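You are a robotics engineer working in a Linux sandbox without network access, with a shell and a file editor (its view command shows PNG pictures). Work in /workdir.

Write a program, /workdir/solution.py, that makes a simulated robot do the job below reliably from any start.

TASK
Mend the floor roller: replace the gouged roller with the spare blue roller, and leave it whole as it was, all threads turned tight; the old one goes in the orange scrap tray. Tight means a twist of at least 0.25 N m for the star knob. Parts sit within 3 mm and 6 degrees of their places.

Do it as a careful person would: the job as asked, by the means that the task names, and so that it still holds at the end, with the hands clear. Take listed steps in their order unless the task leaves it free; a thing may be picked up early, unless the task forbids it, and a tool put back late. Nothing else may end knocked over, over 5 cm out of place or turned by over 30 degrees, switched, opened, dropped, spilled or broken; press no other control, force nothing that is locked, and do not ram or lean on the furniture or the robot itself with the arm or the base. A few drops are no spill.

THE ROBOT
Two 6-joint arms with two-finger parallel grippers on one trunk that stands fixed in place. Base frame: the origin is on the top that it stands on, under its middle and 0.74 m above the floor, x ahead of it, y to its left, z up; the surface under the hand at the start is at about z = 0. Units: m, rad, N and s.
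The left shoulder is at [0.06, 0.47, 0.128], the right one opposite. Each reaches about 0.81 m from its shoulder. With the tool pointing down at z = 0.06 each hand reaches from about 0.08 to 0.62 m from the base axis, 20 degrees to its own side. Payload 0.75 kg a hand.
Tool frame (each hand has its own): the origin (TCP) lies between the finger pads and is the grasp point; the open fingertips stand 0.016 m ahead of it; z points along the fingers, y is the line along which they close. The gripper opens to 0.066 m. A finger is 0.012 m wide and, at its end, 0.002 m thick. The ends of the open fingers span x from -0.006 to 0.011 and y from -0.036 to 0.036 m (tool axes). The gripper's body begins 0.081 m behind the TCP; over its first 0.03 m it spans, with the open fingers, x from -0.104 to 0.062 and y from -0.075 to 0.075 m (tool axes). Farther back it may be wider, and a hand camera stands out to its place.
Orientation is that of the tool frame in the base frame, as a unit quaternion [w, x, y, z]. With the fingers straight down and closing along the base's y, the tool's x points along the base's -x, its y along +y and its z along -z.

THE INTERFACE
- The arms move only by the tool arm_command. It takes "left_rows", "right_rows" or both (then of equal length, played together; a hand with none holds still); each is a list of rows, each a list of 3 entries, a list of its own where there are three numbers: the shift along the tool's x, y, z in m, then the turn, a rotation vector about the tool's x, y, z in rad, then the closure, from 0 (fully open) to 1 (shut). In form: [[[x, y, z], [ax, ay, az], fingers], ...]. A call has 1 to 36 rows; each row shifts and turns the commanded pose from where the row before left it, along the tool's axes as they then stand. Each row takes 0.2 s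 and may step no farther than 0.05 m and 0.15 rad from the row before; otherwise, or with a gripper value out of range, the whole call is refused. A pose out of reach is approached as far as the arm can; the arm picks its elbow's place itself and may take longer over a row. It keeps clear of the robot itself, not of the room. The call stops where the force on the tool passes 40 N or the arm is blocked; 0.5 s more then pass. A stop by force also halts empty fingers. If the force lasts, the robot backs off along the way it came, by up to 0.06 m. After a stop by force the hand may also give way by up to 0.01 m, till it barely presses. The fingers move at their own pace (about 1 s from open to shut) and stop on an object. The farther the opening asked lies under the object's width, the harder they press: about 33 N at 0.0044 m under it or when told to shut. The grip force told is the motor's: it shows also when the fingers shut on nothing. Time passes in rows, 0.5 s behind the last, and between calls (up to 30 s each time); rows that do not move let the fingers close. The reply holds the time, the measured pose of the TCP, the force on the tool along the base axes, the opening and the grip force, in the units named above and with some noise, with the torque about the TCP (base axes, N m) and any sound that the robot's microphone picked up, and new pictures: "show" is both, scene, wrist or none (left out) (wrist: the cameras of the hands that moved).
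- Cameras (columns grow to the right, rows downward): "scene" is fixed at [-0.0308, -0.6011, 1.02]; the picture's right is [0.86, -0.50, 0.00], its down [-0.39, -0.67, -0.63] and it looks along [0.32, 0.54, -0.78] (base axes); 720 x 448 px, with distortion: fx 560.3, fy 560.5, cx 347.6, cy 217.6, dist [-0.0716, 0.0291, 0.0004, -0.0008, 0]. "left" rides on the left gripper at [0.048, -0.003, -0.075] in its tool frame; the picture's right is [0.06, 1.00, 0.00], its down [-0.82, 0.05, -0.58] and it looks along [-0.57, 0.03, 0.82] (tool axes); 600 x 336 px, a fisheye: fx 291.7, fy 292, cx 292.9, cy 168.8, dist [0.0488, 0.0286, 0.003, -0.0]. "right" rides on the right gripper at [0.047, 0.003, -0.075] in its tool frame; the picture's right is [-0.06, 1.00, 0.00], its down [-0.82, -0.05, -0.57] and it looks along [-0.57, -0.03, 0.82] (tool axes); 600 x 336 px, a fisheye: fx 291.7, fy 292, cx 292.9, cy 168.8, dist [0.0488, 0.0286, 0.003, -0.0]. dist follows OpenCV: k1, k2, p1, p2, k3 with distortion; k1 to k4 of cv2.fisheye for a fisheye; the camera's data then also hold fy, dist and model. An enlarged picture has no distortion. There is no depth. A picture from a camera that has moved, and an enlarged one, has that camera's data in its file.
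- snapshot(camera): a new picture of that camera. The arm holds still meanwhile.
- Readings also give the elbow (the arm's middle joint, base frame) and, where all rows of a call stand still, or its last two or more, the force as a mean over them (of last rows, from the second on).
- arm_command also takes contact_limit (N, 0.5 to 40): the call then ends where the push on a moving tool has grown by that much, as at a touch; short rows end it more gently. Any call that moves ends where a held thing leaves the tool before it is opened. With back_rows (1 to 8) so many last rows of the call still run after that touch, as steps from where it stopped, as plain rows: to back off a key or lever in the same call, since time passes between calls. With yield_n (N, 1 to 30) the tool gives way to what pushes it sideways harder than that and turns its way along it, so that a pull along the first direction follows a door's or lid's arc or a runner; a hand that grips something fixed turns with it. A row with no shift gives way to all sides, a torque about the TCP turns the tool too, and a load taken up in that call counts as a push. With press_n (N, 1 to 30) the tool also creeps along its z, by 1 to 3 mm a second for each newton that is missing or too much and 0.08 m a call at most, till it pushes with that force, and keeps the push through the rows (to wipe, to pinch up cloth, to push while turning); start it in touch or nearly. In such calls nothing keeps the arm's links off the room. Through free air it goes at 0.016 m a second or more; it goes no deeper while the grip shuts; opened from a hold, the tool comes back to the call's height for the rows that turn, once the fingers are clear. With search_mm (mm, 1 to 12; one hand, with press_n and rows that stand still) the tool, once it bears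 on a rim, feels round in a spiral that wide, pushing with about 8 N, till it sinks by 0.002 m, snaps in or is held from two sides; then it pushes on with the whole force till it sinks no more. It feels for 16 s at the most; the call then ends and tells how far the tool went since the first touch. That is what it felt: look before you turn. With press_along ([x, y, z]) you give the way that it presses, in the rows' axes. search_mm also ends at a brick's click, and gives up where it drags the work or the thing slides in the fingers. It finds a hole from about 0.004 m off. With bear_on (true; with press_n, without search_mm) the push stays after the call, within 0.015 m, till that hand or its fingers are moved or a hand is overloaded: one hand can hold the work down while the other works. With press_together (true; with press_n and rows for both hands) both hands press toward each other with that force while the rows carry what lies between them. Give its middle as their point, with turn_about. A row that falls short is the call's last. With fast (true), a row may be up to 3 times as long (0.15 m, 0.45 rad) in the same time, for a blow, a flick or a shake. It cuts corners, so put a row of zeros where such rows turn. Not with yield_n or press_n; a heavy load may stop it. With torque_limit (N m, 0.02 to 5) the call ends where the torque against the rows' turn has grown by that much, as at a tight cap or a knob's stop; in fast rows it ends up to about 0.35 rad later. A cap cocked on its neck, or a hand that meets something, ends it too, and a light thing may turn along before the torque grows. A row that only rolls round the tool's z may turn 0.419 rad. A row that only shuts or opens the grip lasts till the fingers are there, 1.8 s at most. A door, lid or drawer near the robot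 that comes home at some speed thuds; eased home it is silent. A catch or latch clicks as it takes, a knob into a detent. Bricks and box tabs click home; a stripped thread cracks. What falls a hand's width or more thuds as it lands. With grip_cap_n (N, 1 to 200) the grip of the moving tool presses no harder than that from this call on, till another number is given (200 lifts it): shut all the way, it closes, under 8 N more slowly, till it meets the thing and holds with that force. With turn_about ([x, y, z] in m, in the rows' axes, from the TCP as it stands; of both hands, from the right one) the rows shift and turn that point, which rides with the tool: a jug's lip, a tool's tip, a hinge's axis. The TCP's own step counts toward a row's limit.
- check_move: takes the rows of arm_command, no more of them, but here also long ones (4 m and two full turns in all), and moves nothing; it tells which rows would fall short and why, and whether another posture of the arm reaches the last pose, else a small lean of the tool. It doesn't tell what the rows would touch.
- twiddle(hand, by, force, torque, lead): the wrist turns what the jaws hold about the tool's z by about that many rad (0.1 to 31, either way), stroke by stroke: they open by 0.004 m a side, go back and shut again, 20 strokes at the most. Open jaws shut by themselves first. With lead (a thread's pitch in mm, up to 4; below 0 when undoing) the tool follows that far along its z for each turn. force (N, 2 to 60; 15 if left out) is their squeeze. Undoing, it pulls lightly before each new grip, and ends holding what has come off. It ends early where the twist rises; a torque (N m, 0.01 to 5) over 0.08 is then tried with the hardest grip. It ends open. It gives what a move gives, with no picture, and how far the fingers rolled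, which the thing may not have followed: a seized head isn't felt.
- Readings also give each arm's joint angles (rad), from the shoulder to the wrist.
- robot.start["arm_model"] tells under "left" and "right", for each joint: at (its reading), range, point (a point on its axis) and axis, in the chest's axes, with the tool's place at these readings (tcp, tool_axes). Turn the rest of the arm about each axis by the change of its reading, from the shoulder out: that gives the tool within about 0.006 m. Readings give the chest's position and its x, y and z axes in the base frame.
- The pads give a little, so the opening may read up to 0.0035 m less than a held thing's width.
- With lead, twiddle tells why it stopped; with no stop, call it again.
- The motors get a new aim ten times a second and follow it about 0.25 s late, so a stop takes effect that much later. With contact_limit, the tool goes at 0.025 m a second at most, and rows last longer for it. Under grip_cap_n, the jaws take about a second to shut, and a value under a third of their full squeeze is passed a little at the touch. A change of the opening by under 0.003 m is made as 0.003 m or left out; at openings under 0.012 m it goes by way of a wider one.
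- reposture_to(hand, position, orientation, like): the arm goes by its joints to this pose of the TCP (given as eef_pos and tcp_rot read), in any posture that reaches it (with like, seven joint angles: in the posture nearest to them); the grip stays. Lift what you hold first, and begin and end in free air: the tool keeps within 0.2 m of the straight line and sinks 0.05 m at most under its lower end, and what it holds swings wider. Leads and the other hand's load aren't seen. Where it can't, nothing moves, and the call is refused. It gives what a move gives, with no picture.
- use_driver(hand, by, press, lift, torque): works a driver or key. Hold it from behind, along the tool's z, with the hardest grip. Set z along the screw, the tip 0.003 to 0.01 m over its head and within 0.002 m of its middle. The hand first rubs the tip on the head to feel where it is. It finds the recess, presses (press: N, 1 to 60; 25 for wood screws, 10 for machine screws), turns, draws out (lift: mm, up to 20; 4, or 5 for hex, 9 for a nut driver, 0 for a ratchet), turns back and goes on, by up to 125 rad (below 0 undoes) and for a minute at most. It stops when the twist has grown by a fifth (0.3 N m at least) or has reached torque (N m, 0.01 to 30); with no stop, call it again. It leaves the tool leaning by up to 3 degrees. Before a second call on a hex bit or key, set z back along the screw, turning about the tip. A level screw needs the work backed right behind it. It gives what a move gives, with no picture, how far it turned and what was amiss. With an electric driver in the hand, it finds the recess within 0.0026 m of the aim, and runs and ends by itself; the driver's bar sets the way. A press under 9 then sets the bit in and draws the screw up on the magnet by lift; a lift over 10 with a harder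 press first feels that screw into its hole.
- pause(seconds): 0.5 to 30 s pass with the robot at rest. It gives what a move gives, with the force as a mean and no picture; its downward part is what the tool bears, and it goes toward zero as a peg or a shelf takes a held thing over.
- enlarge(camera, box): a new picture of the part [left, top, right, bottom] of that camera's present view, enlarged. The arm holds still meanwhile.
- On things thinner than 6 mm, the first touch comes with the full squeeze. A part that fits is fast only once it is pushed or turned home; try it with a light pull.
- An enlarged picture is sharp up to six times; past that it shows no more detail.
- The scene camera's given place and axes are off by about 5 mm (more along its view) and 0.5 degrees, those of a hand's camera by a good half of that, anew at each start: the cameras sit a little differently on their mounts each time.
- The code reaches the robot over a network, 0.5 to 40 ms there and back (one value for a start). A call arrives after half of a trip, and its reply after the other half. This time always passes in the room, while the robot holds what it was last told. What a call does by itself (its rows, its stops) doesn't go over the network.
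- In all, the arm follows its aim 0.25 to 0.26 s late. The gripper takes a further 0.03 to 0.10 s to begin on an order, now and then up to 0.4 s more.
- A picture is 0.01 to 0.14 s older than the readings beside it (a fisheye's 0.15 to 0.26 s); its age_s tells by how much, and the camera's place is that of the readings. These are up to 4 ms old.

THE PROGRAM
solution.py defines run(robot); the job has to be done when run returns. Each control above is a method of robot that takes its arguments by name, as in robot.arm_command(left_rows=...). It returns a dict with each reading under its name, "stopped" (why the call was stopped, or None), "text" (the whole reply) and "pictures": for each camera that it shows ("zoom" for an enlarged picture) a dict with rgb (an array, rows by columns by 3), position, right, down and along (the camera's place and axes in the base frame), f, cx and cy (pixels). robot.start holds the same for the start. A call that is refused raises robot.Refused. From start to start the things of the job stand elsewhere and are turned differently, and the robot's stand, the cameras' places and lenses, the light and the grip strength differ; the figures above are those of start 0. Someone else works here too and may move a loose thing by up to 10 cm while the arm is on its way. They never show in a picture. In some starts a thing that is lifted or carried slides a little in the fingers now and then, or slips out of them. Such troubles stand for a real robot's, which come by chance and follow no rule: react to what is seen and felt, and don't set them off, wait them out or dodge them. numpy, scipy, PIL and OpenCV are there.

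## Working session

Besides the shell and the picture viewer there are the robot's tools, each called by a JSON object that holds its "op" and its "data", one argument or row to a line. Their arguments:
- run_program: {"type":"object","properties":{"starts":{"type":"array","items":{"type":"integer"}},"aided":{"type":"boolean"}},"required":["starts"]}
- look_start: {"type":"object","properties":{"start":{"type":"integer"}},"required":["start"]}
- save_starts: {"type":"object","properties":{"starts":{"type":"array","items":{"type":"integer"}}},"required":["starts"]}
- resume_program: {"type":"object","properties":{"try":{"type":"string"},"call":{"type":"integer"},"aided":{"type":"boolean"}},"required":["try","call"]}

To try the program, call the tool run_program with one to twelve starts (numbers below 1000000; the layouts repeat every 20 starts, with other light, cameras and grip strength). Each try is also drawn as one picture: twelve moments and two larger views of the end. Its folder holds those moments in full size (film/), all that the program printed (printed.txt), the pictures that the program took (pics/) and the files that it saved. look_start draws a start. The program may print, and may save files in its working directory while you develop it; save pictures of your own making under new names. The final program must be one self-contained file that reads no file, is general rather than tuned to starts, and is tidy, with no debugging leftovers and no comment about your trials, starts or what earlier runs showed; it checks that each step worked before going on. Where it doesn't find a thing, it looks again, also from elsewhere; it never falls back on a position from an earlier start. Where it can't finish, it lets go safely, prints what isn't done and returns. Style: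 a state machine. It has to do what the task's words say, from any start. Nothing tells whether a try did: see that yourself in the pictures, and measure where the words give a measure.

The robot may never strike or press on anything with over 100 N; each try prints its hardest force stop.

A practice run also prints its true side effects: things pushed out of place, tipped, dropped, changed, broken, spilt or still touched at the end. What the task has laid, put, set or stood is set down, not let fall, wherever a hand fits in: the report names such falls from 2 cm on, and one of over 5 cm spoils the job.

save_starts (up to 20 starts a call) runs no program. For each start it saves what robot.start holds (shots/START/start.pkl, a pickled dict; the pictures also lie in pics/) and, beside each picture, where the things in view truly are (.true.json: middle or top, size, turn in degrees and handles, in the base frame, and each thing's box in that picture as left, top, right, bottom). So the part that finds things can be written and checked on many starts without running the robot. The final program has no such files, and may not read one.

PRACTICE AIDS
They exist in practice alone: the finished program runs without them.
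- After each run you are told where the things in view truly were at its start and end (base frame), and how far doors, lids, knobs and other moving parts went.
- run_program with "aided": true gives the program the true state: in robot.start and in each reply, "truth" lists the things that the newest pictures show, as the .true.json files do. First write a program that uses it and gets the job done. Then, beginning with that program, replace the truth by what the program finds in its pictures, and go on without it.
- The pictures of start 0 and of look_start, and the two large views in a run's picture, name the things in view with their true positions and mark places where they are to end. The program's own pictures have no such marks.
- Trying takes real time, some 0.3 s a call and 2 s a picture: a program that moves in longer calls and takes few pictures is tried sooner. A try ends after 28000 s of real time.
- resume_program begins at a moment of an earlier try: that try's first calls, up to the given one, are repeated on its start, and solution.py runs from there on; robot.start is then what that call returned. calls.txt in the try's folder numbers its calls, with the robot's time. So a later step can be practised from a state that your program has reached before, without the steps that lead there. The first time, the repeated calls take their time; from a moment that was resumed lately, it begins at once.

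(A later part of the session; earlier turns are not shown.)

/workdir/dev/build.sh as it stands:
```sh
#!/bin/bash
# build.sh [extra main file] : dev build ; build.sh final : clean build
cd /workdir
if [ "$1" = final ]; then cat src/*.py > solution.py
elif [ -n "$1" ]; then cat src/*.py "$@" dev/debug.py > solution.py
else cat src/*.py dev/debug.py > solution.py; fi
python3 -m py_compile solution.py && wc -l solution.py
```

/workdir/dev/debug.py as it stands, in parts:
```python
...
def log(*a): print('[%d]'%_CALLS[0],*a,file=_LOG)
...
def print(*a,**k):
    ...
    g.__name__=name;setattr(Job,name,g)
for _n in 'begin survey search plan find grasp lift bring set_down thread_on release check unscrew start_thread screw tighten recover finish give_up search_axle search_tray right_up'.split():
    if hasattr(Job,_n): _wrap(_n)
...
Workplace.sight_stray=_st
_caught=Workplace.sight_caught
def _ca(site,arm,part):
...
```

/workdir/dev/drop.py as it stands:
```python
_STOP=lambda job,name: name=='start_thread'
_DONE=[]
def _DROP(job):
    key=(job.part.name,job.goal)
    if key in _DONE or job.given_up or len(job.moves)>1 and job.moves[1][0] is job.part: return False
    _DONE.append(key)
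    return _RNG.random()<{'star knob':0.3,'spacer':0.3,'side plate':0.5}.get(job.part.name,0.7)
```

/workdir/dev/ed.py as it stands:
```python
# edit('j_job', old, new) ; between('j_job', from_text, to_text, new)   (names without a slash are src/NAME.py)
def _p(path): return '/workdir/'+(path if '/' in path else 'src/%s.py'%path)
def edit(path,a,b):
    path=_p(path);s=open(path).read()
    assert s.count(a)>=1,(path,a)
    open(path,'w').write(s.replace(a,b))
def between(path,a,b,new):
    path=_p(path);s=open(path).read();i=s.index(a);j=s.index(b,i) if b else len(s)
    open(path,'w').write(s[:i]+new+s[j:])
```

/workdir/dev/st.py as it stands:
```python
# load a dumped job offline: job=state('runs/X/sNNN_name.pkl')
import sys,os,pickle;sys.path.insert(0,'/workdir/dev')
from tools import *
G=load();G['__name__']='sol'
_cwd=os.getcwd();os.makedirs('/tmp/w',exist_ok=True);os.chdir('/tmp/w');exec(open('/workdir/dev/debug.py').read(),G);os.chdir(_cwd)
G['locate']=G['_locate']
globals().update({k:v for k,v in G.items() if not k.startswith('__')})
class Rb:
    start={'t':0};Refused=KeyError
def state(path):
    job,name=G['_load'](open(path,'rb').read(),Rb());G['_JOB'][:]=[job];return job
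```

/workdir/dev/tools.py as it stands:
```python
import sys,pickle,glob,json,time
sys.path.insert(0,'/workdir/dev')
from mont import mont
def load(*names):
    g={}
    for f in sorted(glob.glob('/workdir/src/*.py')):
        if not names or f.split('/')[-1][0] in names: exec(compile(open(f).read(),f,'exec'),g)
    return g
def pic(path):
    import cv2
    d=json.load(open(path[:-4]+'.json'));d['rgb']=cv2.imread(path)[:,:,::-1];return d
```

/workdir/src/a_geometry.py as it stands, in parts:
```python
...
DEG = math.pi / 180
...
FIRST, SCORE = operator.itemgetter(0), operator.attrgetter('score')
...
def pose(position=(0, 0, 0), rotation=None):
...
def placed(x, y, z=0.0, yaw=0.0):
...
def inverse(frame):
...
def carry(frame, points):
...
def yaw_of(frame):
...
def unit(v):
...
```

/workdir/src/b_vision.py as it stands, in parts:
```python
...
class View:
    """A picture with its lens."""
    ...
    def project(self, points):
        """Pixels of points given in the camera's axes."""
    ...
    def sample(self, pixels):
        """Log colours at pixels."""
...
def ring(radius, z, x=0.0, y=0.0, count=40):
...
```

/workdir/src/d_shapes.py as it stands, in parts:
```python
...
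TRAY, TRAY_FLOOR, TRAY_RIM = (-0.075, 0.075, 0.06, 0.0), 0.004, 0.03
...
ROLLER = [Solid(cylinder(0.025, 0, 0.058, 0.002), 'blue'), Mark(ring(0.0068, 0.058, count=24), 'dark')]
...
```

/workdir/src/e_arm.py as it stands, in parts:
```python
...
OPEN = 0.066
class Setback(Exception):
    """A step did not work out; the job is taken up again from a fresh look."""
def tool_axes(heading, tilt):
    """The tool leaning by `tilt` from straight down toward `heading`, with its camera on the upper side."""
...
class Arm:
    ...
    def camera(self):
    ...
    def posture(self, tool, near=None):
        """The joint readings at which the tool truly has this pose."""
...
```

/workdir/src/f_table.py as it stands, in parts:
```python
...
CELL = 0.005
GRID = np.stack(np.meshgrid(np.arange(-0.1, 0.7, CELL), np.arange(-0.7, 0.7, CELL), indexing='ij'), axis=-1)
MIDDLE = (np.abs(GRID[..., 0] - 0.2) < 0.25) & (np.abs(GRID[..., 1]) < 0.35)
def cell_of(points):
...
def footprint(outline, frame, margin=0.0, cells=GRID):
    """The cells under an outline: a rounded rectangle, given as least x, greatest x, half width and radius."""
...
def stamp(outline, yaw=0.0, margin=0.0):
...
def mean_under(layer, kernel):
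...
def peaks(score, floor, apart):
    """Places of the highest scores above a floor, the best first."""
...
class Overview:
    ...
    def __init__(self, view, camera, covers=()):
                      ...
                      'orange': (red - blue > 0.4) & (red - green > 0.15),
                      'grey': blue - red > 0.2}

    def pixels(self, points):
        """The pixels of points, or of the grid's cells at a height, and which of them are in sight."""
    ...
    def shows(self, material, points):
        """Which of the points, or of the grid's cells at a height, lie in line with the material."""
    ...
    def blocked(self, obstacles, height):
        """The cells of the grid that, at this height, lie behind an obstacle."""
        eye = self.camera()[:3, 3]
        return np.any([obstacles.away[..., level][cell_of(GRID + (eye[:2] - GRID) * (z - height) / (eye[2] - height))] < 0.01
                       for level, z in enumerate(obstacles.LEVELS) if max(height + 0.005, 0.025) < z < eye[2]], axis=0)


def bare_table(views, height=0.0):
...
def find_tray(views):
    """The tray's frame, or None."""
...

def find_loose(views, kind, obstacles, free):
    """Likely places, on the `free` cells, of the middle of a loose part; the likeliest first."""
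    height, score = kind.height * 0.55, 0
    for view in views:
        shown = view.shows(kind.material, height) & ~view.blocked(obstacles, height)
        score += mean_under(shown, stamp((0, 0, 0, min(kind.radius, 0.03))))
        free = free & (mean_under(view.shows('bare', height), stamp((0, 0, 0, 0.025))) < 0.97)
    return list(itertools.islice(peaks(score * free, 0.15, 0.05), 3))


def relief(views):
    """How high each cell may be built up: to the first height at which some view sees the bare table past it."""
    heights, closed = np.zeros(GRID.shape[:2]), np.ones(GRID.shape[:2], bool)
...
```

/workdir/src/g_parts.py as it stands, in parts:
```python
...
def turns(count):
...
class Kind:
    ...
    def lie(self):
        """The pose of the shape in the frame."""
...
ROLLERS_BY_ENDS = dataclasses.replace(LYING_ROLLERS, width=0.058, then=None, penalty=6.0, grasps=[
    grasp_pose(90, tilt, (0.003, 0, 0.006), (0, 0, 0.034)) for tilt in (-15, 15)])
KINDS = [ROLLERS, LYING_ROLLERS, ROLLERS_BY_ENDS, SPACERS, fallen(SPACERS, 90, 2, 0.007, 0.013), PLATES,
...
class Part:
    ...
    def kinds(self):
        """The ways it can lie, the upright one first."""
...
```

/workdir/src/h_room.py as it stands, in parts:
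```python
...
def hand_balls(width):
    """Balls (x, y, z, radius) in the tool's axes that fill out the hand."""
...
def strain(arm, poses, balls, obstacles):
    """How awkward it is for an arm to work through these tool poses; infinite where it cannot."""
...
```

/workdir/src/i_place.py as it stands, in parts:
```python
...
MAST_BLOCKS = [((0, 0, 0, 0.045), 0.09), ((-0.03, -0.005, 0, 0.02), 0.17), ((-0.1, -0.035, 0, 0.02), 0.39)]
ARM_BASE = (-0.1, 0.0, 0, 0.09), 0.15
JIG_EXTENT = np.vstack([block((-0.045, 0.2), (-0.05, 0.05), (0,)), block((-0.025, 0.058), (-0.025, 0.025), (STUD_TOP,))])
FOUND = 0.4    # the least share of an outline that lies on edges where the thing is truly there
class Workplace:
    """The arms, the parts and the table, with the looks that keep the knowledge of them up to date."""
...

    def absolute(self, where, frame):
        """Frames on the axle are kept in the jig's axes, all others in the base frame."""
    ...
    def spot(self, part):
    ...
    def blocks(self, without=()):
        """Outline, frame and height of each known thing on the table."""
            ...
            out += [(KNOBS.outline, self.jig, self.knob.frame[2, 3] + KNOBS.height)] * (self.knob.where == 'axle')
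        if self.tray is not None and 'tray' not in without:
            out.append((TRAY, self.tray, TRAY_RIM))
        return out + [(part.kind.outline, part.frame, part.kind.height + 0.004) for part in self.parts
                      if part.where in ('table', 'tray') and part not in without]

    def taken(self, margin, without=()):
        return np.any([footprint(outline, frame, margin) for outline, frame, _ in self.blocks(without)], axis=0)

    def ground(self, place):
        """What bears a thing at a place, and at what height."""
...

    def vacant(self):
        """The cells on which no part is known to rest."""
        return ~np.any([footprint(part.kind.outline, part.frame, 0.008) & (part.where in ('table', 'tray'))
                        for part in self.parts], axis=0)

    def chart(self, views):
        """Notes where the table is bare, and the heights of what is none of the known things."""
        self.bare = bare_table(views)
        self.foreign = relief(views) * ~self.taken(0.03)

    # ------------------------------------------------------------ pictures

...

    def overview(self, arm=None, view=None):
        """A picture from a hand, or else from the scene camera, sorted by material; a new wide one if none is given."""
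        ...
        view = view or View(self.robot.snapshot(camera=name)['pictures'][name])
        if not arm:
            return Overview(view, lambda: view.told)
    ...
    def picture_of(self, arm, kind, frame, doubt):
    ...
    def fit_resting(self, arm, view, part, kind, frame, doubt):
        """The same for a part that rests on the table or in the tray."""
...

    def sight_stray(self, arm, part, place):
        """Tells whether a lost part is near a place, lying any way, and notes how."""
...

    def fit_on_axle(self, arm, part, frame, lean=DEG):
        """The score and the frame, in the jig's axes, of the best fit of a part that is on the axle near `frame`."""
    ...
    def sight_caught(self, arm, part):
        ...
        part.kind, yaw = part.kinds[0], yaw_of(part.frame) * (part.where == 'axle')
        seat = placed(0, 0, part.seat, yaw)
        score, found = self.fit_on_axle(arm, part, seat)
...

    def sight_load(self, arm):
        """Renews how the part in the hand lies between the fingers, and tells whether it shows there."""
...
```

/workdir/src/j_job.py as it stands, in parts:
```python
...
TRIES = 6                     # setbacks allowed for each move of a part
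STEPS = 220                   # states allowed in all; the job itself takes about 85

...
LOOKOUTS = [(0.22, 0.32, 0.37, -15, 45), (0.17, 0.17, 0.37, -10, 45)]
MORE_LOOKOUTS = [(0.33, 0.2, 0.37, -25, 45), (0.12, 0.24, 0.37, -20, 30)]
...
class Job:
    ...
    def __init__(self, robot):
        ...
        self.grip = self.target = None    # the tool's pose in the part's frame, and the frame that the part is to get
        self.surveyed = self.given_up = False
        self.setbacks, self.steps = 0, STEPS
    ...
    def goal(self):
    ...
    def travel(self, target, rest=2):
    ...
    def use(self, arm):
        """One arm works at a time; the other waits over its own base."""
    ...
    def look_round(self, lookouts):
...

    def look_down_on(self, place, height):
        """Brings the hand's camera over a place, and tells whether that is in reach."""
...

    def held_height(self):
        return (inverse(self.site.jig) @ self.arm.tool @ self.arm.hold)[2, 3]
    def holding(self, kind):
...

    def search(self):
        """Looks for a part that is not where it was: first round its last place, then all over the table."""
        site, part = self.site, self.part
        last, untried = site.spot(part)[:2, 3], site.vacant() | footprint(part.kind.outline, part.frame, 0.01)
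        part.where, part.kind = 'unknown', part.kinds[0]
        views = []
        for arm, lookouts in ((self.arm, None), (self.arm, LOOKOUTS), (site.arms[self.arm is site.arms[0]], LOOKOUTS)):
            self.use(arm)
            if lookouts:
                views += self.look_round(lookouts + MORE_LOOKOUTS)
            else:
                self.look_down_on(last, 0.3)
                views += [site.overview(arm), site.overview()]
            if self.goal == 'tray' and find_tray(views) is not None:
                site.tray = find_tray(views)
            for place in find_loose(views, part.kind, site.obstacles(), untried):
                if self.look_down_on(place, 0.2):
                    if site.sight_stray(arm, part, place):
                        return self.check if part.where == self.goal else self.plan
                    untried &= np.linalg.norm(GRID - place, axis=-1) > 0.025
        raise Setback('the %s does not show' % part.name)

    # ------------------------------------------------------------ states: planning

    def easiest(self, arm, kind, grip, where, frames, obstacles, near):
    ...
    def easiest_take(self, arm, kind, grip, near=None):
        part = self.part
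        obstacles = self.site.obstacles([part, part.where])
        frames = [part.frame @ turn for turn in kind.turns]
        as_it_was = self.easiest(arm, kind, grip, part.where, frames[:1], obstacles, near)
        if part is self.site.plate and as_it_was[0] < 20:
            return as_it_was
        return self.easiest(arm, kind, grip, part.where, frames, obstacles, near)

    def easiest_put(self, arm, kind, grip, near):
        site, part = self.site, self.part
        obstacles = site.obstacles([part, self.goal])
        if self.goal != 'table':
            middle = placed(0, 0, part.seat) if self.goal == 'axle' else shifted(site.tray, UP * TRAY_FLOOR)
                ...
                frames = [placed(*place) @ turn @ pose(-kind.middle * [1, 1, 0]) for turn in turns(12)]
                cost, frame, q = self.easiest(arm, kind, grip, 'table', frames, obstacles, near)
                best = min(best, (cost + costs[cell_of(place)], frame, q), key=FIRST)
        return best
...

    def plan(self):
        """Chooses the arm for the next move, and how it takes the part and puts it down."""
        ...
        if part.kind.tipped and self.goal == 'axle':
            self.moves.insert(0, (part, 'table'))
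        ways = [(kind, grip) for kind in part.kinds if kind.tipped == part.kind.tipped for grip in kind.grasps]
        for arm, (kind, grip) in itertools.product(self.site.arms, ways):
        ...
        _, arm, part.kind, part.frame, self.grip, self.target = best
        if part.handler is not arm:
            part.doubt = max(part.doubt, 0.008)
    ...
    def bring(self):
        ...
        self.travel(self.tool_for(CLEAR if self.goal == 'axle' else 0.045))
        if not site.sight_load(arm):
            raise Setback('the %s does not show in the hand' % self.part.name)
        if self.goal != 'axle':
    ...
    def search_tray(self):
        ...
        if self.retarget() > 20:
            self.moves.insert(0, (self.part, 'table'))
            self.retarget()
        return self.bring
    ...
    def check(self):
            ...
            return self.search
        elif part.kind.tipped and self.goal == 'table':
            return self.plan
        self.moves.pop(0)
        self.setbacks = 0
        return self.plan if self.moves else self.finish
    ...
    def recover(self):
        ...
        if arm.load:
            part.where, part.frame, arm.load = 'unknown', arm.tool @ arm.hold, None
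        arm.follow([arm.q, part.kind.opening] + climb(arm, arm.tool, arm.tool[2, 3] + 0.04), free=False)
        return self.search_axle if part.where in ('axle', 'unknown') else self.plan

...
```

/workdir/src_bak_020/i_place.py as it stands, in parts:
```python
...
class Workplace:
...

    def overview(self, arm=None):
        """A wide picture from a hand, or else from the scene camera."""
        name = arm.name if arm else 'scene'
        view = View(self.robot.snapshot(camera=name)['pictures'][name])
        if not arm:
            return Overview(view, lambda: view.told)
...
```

View /workdir/pics/z.png

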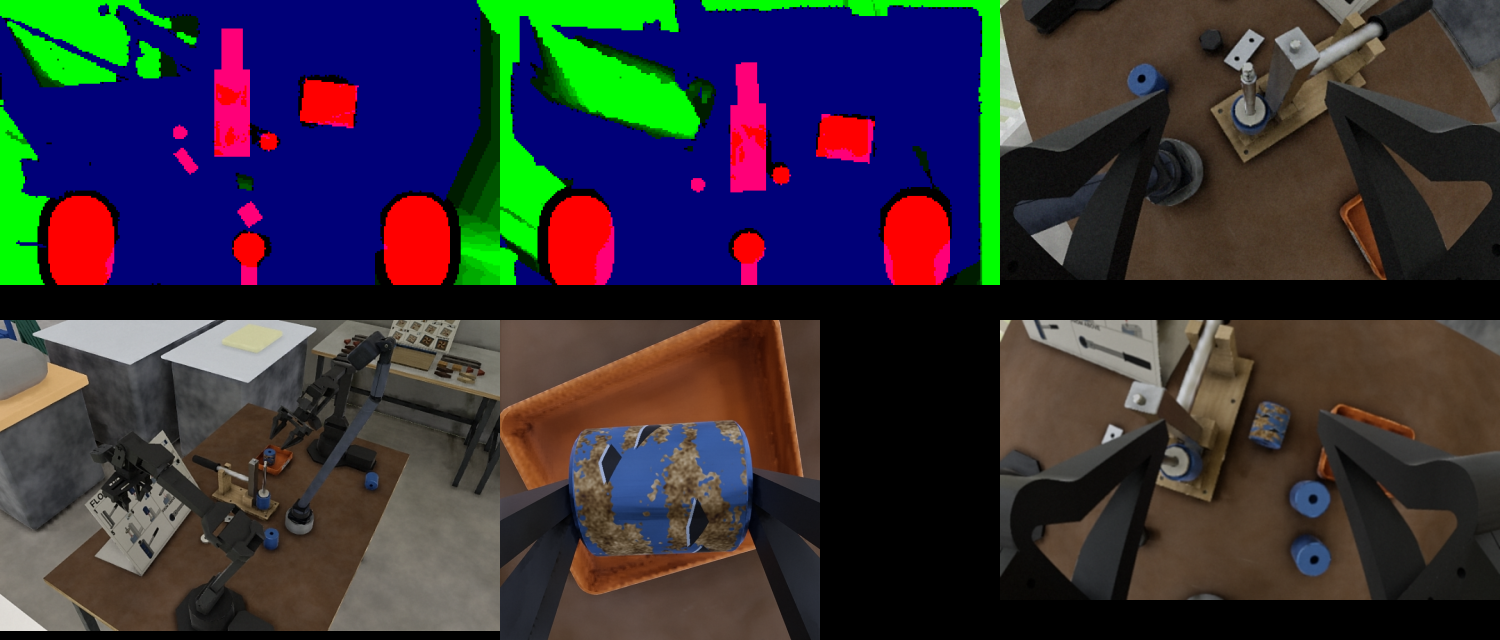

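```bash
cd /workdir && cat > /tmp/e.py <<'E'
from ed import *
edit('f_table',"np.arange(-0.1, 0.7, CELL)","np.arange(-0.2, 0.7, CELL)")
edit('f_table',"'grey': blue - red > 0.2}","'grey': np.abs(blue - red - 0.6) < 0.4}")
between('f_table','def find_loose','def relief','''def find_loose(views, kind, obstacles, free):
    """Likely places, on the `free` cells, of the middle of a loose part; the likeliest first."""
    height, score = kind.height * 0.55, 0
    inner, around = stamp((0, 0, 0, min(kind.radius, 0.03))), stamp((0, 0, 0, 0.07)) & ~stamp((0, 0, 0, 0.055))
    for view in views:
        shown = view.shows(kind.material, height) & ~view.blocked(obstacles, height)
        score += np.maximum(mean_under(shown, inner) - 2 * mean_under(shown, around), 0)
        free = free & (mean_under(view.shows('bare', height), stamp((0, 0, 0, 0.025))) < 0.97)
    return list(itertools.islice(peaks(score * free, 0.15, 0.05), 4))


''')
edit('f_table',"(eye[2] - height))] < 0.01\n","(eye[2] - height))] < 0.012\n")
edit('g_parts',"for tilt in (-15, 15)])","for tilt in (-30, -10, 10, 30)])")
edit('i_place',"ARM_BASE = ","""TRAY_WALLS = [((0.07, 0.075, 0.06, 0), 0), ((0.07, 0.075, 0.06, 0), 180), ((0.055, 0.06, 0.075, 0), 90),
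              ((0.055, 0.06, 0.075, 0), 270)]
ARM_BASE = """)
edit('i_place',"""        if self.tray is not None and 'tray' not in without:
            out.append((TRAY, self.tray, TRAY_RIM))
""","""        if self.tray is not None:
            out.append((TRAY, self.tray, 0.006))
            out += [(outline, self.tray @ placed(0, 0, 0, yaw * DEG), TRAY_RIM) for outline, yaw in TRAY_WALLS]
""")
edit('i_place',"""    def taken(self, margin, without=()):
        return np.any([footprint(outline, frame, margin) for outline, frame, _ in self.blocks(without)], axis=0)
""","""    def taken(self, margin):
        return np.any([footprint(outline, frame, margin) for outline, frame, _ in self.blocks()], axis=0)
""")
between('i_place','    def vacant(self):','    # ------------------------------------------------------------ pictures','''    def vacant(self):
        """The cells on which a lost part could lie."""
        return ~np.any([footprint(outline, frame, 0.008) for outline, frame, _ in self.blocks(['axle'])
                        if frame is not self.tray], axis=0)

    def chart(self, views):
        """Notes where the table is bare, and the heights of what is none of the known things."""
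        self.bare |= bare_table(views)
        self.foreign = np.minimum(self.foreign, relief(views)) * ~self.taken(0.03)

''')
between('i_place','    def overview(self, arm=None','        if not arm:','''    def overview(self, arm=None):
        """A wide picture from a hand, or else from the scene camera."""
        name = arm.name if arm else 'scene'
        view = View(self.robot.snapshot(camera=name)['pictures'][name])
''')
between('i_place','    def sight_stray','    def fit_on_axle','''    def coloured_like(self, wide, part, kind, frame):
        """Tells whether a wide picture shows the part's material inside its outline."""
        inner = (carry(frame @ kind.lie, kind.corners) + carry(frame, kind.middle)) / 2
        return wide.shows(kind.material, inner).mean() > (0.3 if part is self.gouged else 0.6)

    def marked_like(self, arm, view, part, frame):
        """Tells whether a roller's side is as marked, or as clean, as that of this part."""
        side = np.vstack([ring(0.025, z) for z in np.linspace(0.01, 0.05, 9)])
        frame = inverse(arm.camera) @ frame
        side = side[np.sum(unit(inverse(frame)[:3, 3] - side) * unit(side * [1, 1, 0]), axis=1) > 0.2]
        if len(side) < 30:
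            return True
        red, _, blue = view.sample(view.project(carry(frame, side))).T
        clean = np.mean(blue - red > 0.2)
        return clean < 0.93 if part is self.gouged else clean > 0.75

    def sight_stray(self, arm, part, place):
        """Tells whether a lost part is near a place, lying any way, and notes how."""
        vacant, upright, wide = self.vacant(), part.kinds[0], self.overview(arm)
        near = np.linalg.norm(GRID - place, axis=-1) < 0.04
        places = find_loose([wide], upright, self.obstacles(foreign=False), vacant & near)
        if not places:
            return False
        middle = placed(*places[0], self.ground(places[0])[1])
        view = self.picture_of(arm, upright, middle, 0.018)

        def rate(kind, frame, doubt):
            score, frame = self.fit_resting(arm, view, part, kind, frame, doubt)
            centre = carry(frame, kind.middle)[:2]
            score *= vacant[cell_of(centre)] and self.coloured_like(wide, part, kind, frame)
            return score - ((frame[2, 3] - self.ground(centre)[1]) / 0.025) ** 2, frame, kind

        fits = []
        for kind in (kind for kind in part.kinds if not kind.penalty):
            count = 1 if len(kind.turns) > 2 else 12
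            fits += [rate(kind, middle @ turn @ pose(-kind.middle * [1, 1, 0]), 0.01)
                     for turn in turns(count)[:math.ceil(count / len(kind.turns))]]
        score, frame, kind = max((rate(kind, frame, 0.003) for _, frame, kind in sorted(fits, key=FIRST)[-4:]), key=FIRST)
        if score < FOUND or kind.shape is ROLLER and not self.marked_like(arm, view, part, frame @ kind.lie):
            return False
        part.where, part.kind, part.frame, part.doubt = self.ground(frame[:2, 3])[0], kind, frame, 0.006
        self.chart([wide])
        return True

''')
between('i_place',"        seat = placed(0, 0, part.seat, yaw)",'    def sight_load','''        wide, fits = self.overview(arm), []
        for height in (part.seat,) + part.kind.rims:
            frame = placed(0, 0, height, yaw)
            score, found = self.fit_on_axle(arm, part, frame, DEG if height == part.seat else 12 * DEG)
            if score > FOUND and np.linalg.norm(found[:2, 3]) < 0.012 and self.coloured_like(wide, part, part.kind, self.jig @ found):
                fits.append((score + 0.1, frame) if height == part.seat and part is not self.knob else (score, found))
        if fits:
            part.where, part.frame = 'axle', max(fits, key=FIRST)[1]
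        return bool(fits)

''')

between('j_job','    def look_down_on','    def held_height','''    def look_down_on(self, place, height, slant=False):
        """Brings the hand's camera over a place, or at a slant to it, and tells whether that is in reach."""
        arm, obstacles, best = self.arm, self.site.obstacles(), (30.0, None)
        for heading, (back, tilt) in itertools.product(np.arange(0, 360, 20) * DEG, ((0.05, 40), (0.11, 50))):
            tool = placed(*place, 0, heading) @ pose((-back, 0, height), tool_axes(0, tilt * DEG))
            cost = strain(arm, [tool], hand_balls(OPEN), obstacles)
            if cost < best[0]:
                cost += (30 * (0.11 - back) if slant else 5 * back) + 0.3 * np.linalg.norm(arm.posture(tool) - arm.q)
                best = min(best, (cost, tool), key=FIRST)
        if best[1] is not None:
            self.travel(best[1])
        return best[1] is not None

''')
between('j_job','    def search(self):','    # ------------------------------------------------------------ states: planning','''    def search(self):
        """Looks for a part that is not where it was: first round its last place, then all over the table."""
        site, part = self.site, self.part
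        last = site.spot(part)[:2, 3]
        part.where, part.kind, part.frame = 'unknown', part.kinds[0], placed(*last)
        views, untried = [], site.vacant()
        for arm, lookouts in ((self.arm, None), (self.arm, LOOKOUTS), (site.other(self.arm), LOOKOUTS)):
            self.use(arm)
            if lookouts:
                views += self.look_round(lookouts + MORE_LOOKOUTS)
            else:
                self.look_down_on(last, 0.32)
                views += [site.overview(arm), site.overview()]
            if self.goal == 'tray' and find_tray(views) is not None:
                site.tray = find_tray(views)
            site.chart(views)
            for place in find_loose(views, part.kind, site.obstacles(foreign=False), untried):
                if self.look_down_on(place, 0.18, True) or self.look_down_on(place, 0.3):
                    if site.sight_stray(arm, part, place):
                        return self.go_on
                    untried &= np.linalg.norm(GRID - place, axis=-1) > 0.025
        raise Setback('the %s does not show' % part.name)

''')
edit('j_job',"obstacles = site.obstacles([part, self.goal])\n        if self.goal != 'table':","obstacles = site.obstacles([part, self.goal])\n        if self.goal != 'table':")
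edit('j_job',"""                cost, frame, q = self.easiest(arm, kind, grip, 'table', frames, obstacles, near)
""","""                if self.relay:
                    frames = [frame for frame in frames if any(
                        self.easiest(site.other(arm), kind, grasp, 'table', [frame @ turn for turn in kind.turns],
                                     obstacles, None)[0] < 5 for grasp in kind.grasps)]
                cost, frame, q = self.easiest(arm, kind, grip, 'table', frames, obstacles, near)
""")
between('j_job','    def plan(self):','        if part.handler is not arm','''    def set_aside_first(self, relay=False):
        """Puts in a move of the part to the table; with `relay`, to where the other arm can take it."""
        self.moves.insert(0, (self.part, 'table'))
        self.relay = relay

    def easiest_move(self):
        """The arm, the way to take the part, its frame, the grip and the target; or None."""
        part, best = self.part, (math.inf, None)
        ways = [(kind, grip) for kind in part.kinds if kind.tipped == part.kind.tipped for grip in kind.grasps]
        for arm, (kind, grip) in itertools.product(self.site.arms, ways):
            take, _, near = self.easiest_take(arm, kind, grip)
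            if take + kind.penalty < best[0]:
                then, righting = kind.righted
                put, target, near = self.easiest_put(arm, then, inverse(righting) @ grip, near)
                take, frame, _ = self.easiest_take(arm, kind, grip, near)
                cost = take + put + kind.penalty + 0.7 * (arm is not self.arm)
                best = min(best, (cost, (arm, kind, frame, grip, target)), key=FIRST)
        return best[1]

    def plan(self):
        """Chooses the arm for the next move, and how it takes the part and puts it down."""
        part, self.relay = self.part, False
        if part.kind.tipped and self.goal == 'axle':
            self.set_aside_first()
        move = self.easiest_move()
        if move is None and self.goal != 'table':
            self.set_aside_first(relay=True)
            move = self.easiest_move()
            self.moves = self.moves[move is None:]
        if move is None:
            raise Setback('no arm can move the %s' % part.name)
        arm, part.kind, part.frame, self.grip, self.target = move
''')
edit('j_job',"self.surveyed = self.given_up = False","self.surveyed = self.relay = self.given_up = False")
edit('j_job',"""            self.moves.insert(0, (self.part, 'table'))
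            self.retarget()""","""            self.set_aside_first(relay=True)
            self.retarget()""")
edit('j_job',"""                self.moves.insert(0, (part, 'table'))
            elif""","""                self.set_aside_first()
            elif""")
edit('j_job',"""        if not site.sight_load(arm):
            raise""","""        if not site.sight_load(arm) and self.goal == 'axle' or not self.holding(self.part.kind):
            raise""")
edit('j_job',"""        elif part.kind.tipped and self.goal == 'table':
            return self.plan
        self.moves.pop(0)
""","""        return self.go_on

    def go_on(self):
        """Ends a move whose part is at its goal. One that lies on its side, or has fallen into the tray, is taken again."""
        part = self.part
        fallen_in = self.goal == 'tray' and not part.handler and self.setbacks < 3
        if part.where != self.goal or fallen_in or self.goal == 'table' and part.kind.tipped:
            return self.plan
        self.moves.pop(0)
""")
edit('j_job',"part.where, part.frame, arm.load = 'unknown', arm.tool @ arm.hold, None","part.where, part.frame, part.handler, arm.load = 'unknown', arm.tool @ arm.hold, None, None")
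edit('j_job',"return self.search_axle if part.where in ('axle', 'unknown') else self.plan","return self.search_axle if part.where in ('axle', 'unknown') else self.plan if self.setbacks % 2 else self.search")
edit('j_job',"STEPS = 220                   # states allowed in all; the job itself takes about 85","STEPS = 250                   # states allowed in all; the job itself takes about 95")
edit('i_place',"    def absolute(self","    def other(self, arm):\n        return self.arms[arm is self.arms[0]]\n\n    def absolute(self")
edit('dev/debug.py',"search_axle search_tray right_up","search_axle search_tray")
edit('dev/debug.py',"_caught=Workplace.sight_caught","""_ml=Workplace.marked_like
def _m(site,arm,view,part,frame):
    side=np.vstack([ring(0.025,z) for z in np.linspace(0.01,0.05,9)]);f=inverse(arm.camera)@frame
    side=side[np.sum(unit(inverse(f)[:3,3]-side)*unit(side*[1,1,0]),axis=1)>0.2]
    if len(side): r,_,b=view.sample(view.project(carry(f,side))).T;log('   caught: side',len(side),'clean %.2f'%np.mean(b-r>0.2))
    return _ml(site,arm,view,part,frame)
Workplace.marked_like=_m
_cl=Workplace.coloured_like
def _c(site,wide,part,kind,frame):
    inner=(carry(frame@kind.lie,kind.corners)+carry(frame,kind.middle))/2;w,seen=wide.pixels(inner);L=wide.view.log
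    tw,ts=wide.pixels(0.0);d=np.median(L[w],axis=0)-np.median(L[tw][ts&MIDDLE],axis=0)
    log('   colour',part.name,kind.tipped,'share %.2f seen %.2f b-r %.2f'%(wide.shows(kind.material,inner).mean(),seen.mean(),d[2]-d[0]))
    return _cl(site,wide,part,kind,frame)
Workplace.coloured_like=_c
_caught=Workplace.sight_caught""")
E
dev/py /tmp/e.py && dev/build.sh dev/drop.py && grep -n "'tray'\]" src/*.py | head; cat > /tmp/a.py <<'E'
from st import *
import glob,time
def grow(job):
    s=job.site
    if s.foreign.shape!=GRID.shape[:2]:
        s.foreign=np.pad(s.foreign,((20,0),(0,0)));s.bare=np.pad(s.bare,((20,0),(0,0)))
    job.relay=False;job.use=lambda arm:setattr(job,'arm',arm)
    return job
for r in ('021_start7','021_start1'):
    job=grow(state(sorted(glob.glob('/workdir/runs/%s/s*_plan.pkl'%r))[-1]));site=job.site
    site.foreign[np.linalg.norm(GRID-[.15,0],axis=-1)<.1]=0
    t=time.time()
    try: job.plan();print(job.arm.name,job.part.kind.width,job.relay,job.target[:3,3],yaw_of(job.target)/DEG,[(p.name,g) for p,g in job.moves[:2]])
    except Setback as e: print(e)
    print(time.time()-t)
E
dev/py /tmp/a.py
```

```text
left 0.05 False [0.11 0.19 0.  ] 29.999999999999996 [('outer roller', 'table'), ('spacer', 'table')]
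2.08231258392334
no arm can move the side plate
0.09154558181762695  File "/tmp/e.py", line 197
    ""","""        return self.go_on
        ^^^^^^^^^^^^^^^^^^^^^^^^^^^^
SyntaxError: invalid syntax. Perhaps you forgot a comma?
```

```bash
cd /workdir; sed -n 180,235p /tmp/e.py
```

```text
        if move is None:
            raise Setback('no arm can move the %s' % part.name)
        arm, part.kind, part.frame, self.grip, self.target = move
''')
edit('j_job',"self.surveyed = self.given_up = False","self.surveyed = self.relay = self.given_up = False")
edit('j_job',"""            self.moves.insert(0, (self.part, 'table'))
            self.retarget()""","""            self.set_aside_first(relay=True)
            self.retarget()""")
edit('j_job',"""                self.moves.insert(0, (part, 'table'))
            elif""","""                self.set_aside_first()
            elif""")
edit('j_job',"""        if not site.sight_load(arm):
            raise""","""        if not site.sight_load(arm) and self.goal == 'axle' or not self.holding(self.part.kind):
            raise""")
edit('j_job',"""        elif part.kind.tipped and self.goal == 'table':
            return self.plan
        self.moves.pop(0)
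""","""        return self.go_on

    def go_on(self):
        """Ends a move whose part is at its goal. One that lies on its side, or has fallen into the tray, is taken again."""
        part = self.part
        fallen_in = self.goal == 'tray' and not part.handler and self.setbacks < 3
        if part.where != self.goal or fallen_in or self.goal == 'table' and part.kind.tipped:
            return self.plan
        self.moves.pop(0)
""")
edit('j_job',"part.where, part.frame, arm.load = 'unknown', arm.tool @ arm.hold, None","part.where, part.frame, part.handler, arm.load = 'unknown', arm.tool @ arm.hold, None, None")
edit('j_job',"return self.search_axle if part.where in ('axle', 'unknown') else self.plan","return self.search_axle if part.where in ('axle', 'unknown') else self.plan if self.setbacks % 2 else self.search")
edit('j_job',"STEPS = 220                   # states allowed in all; the job itself takes about 85","STEPS = 250                   # states allowed in all; the job itself takes about 95")
edit('i_place',"    def absolute(self","    def other(self, arm):\n        return self.arms[arm is self.arms[0]]\n\n    def absolute(self")
edit('dev/debug.py',"search_axle search_tray right_up","search_axle search_tray")
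edit('dev/debug.py',"_caught=Workplace.sight_caught","""_ml=Workplace.marked_like
def _m(site,arm,view,part,frame):
    side=np.vstack([ring(0.025,z) for z in np.linspace(0.01,0.05,9)]);f=inverse(arm.camera)@frame
    side=side[np.sum(unit(inverse(f)[:3,3]-side)*unit(side*[1,1,0]),axis=1)>0.2]
    if len(side): r,_,b=view.sample(view.project(carry(f,side))).T;log('   caught: side',len(side),'clean %.2f'%np.mean(b-r>0.2))
    return _ml(site,arm,view,part,frame)
Workplace.marked_like=_m
_cl=Workplace.coloured_like
def _c(site,wide,part,kind,frame):
    inner=(carry(frame@kind.lie,kind.corners)+carry(frame,kind.middle))/2;w,seen=wide.pixels(inner);L=wide.view.log
    tw,ts=wide.pixels(0.0);d=np.median(L[w],axis=0)-np.median(L[tw][ts&MIDDLE],axis=0)
    log('   colour',part.name,kind.tipped,'share %.2f seen %.2f b-r %.2f'%(wide.shows(kind.material,inner).mean(),seen.mean(),d[2]-d[0]))
    return _cl(site,wide,part,kind,frame)
Workplace.coloured_like=_c
_caught=Workplace.sight_caught""")
```

```bash
cd /workdir; wc -l src/*.py; ls dev; ls runs | sed 's/_start.*//' | sort -u | tail -3
```

```text
   92 src/a_geometry.py
  293 src/b_vision.py
   69 src/c_kinematics.py
   57 src/d_shapes.py
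  284 src/e_arm.py
  127 src/f_table.py
  103 src/g_parts.py
  108 src/h_room.py
  258 src/i_place.py
  566 src/j_job.py
 1957 total
F.pkl
P.pkl
build.sh
bundle.py
cal1.pkl
cal2.pkl
debug.py
draw.py
drop.py
drops.py
drops.sh
ed.py
exp_base.py
fric.py
ins.py
lg.sh
mk.sh
model0.py
mont.py
picof.sh
py
st.py
t1.py
t2.py
t3.py
t4.py
t5.py
t6.py
t7.py
t8.py
t9.py
tools.py
x1.py
x2.py
x3.py
x4.py
x5.py
x6.py
x_common.py
019
020
021
```

```bash
cd /workdir; python3 - <<'E'
s=open('/tmp/e.py').read()
old='''""","""        return self.go_on

    def go_on(self):'''
new='''""",\'\'\'        return self.go_on

    def go_on(self):'''
assert old in s
s=s.replace(old,new)
old='''            return self.plan
        self.moves.pop(0)
""")
edit('j_job',"part.where, part.frame, arm.load'''
new='''            return self.plan
        self.moves.pop(0)
\'\'\')
edit('j_job',"part.where, part.frame, arm.load'''
assert old in s
s=s.replace(old,new)
open('/tmp/e.py','w').write(s)
E
rm -rf src_bak_021; cp -r src src_bak_021; cp dev/debug.py /tmp/debug_021.py; dev/py /tmp/e.py && dev/build.sh dev/drop.py && dev/py /tmp/a.py 2>&1 | tail -20
```

```text
2191 solution.py
left 0.05 False [0.11 0.19 0.  ] 29.999999999999996 [('outer roller', 'table'), ('spacer', 'table')]
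2.286703109741211
no arm can move the side plate
0.18805718421936035
```

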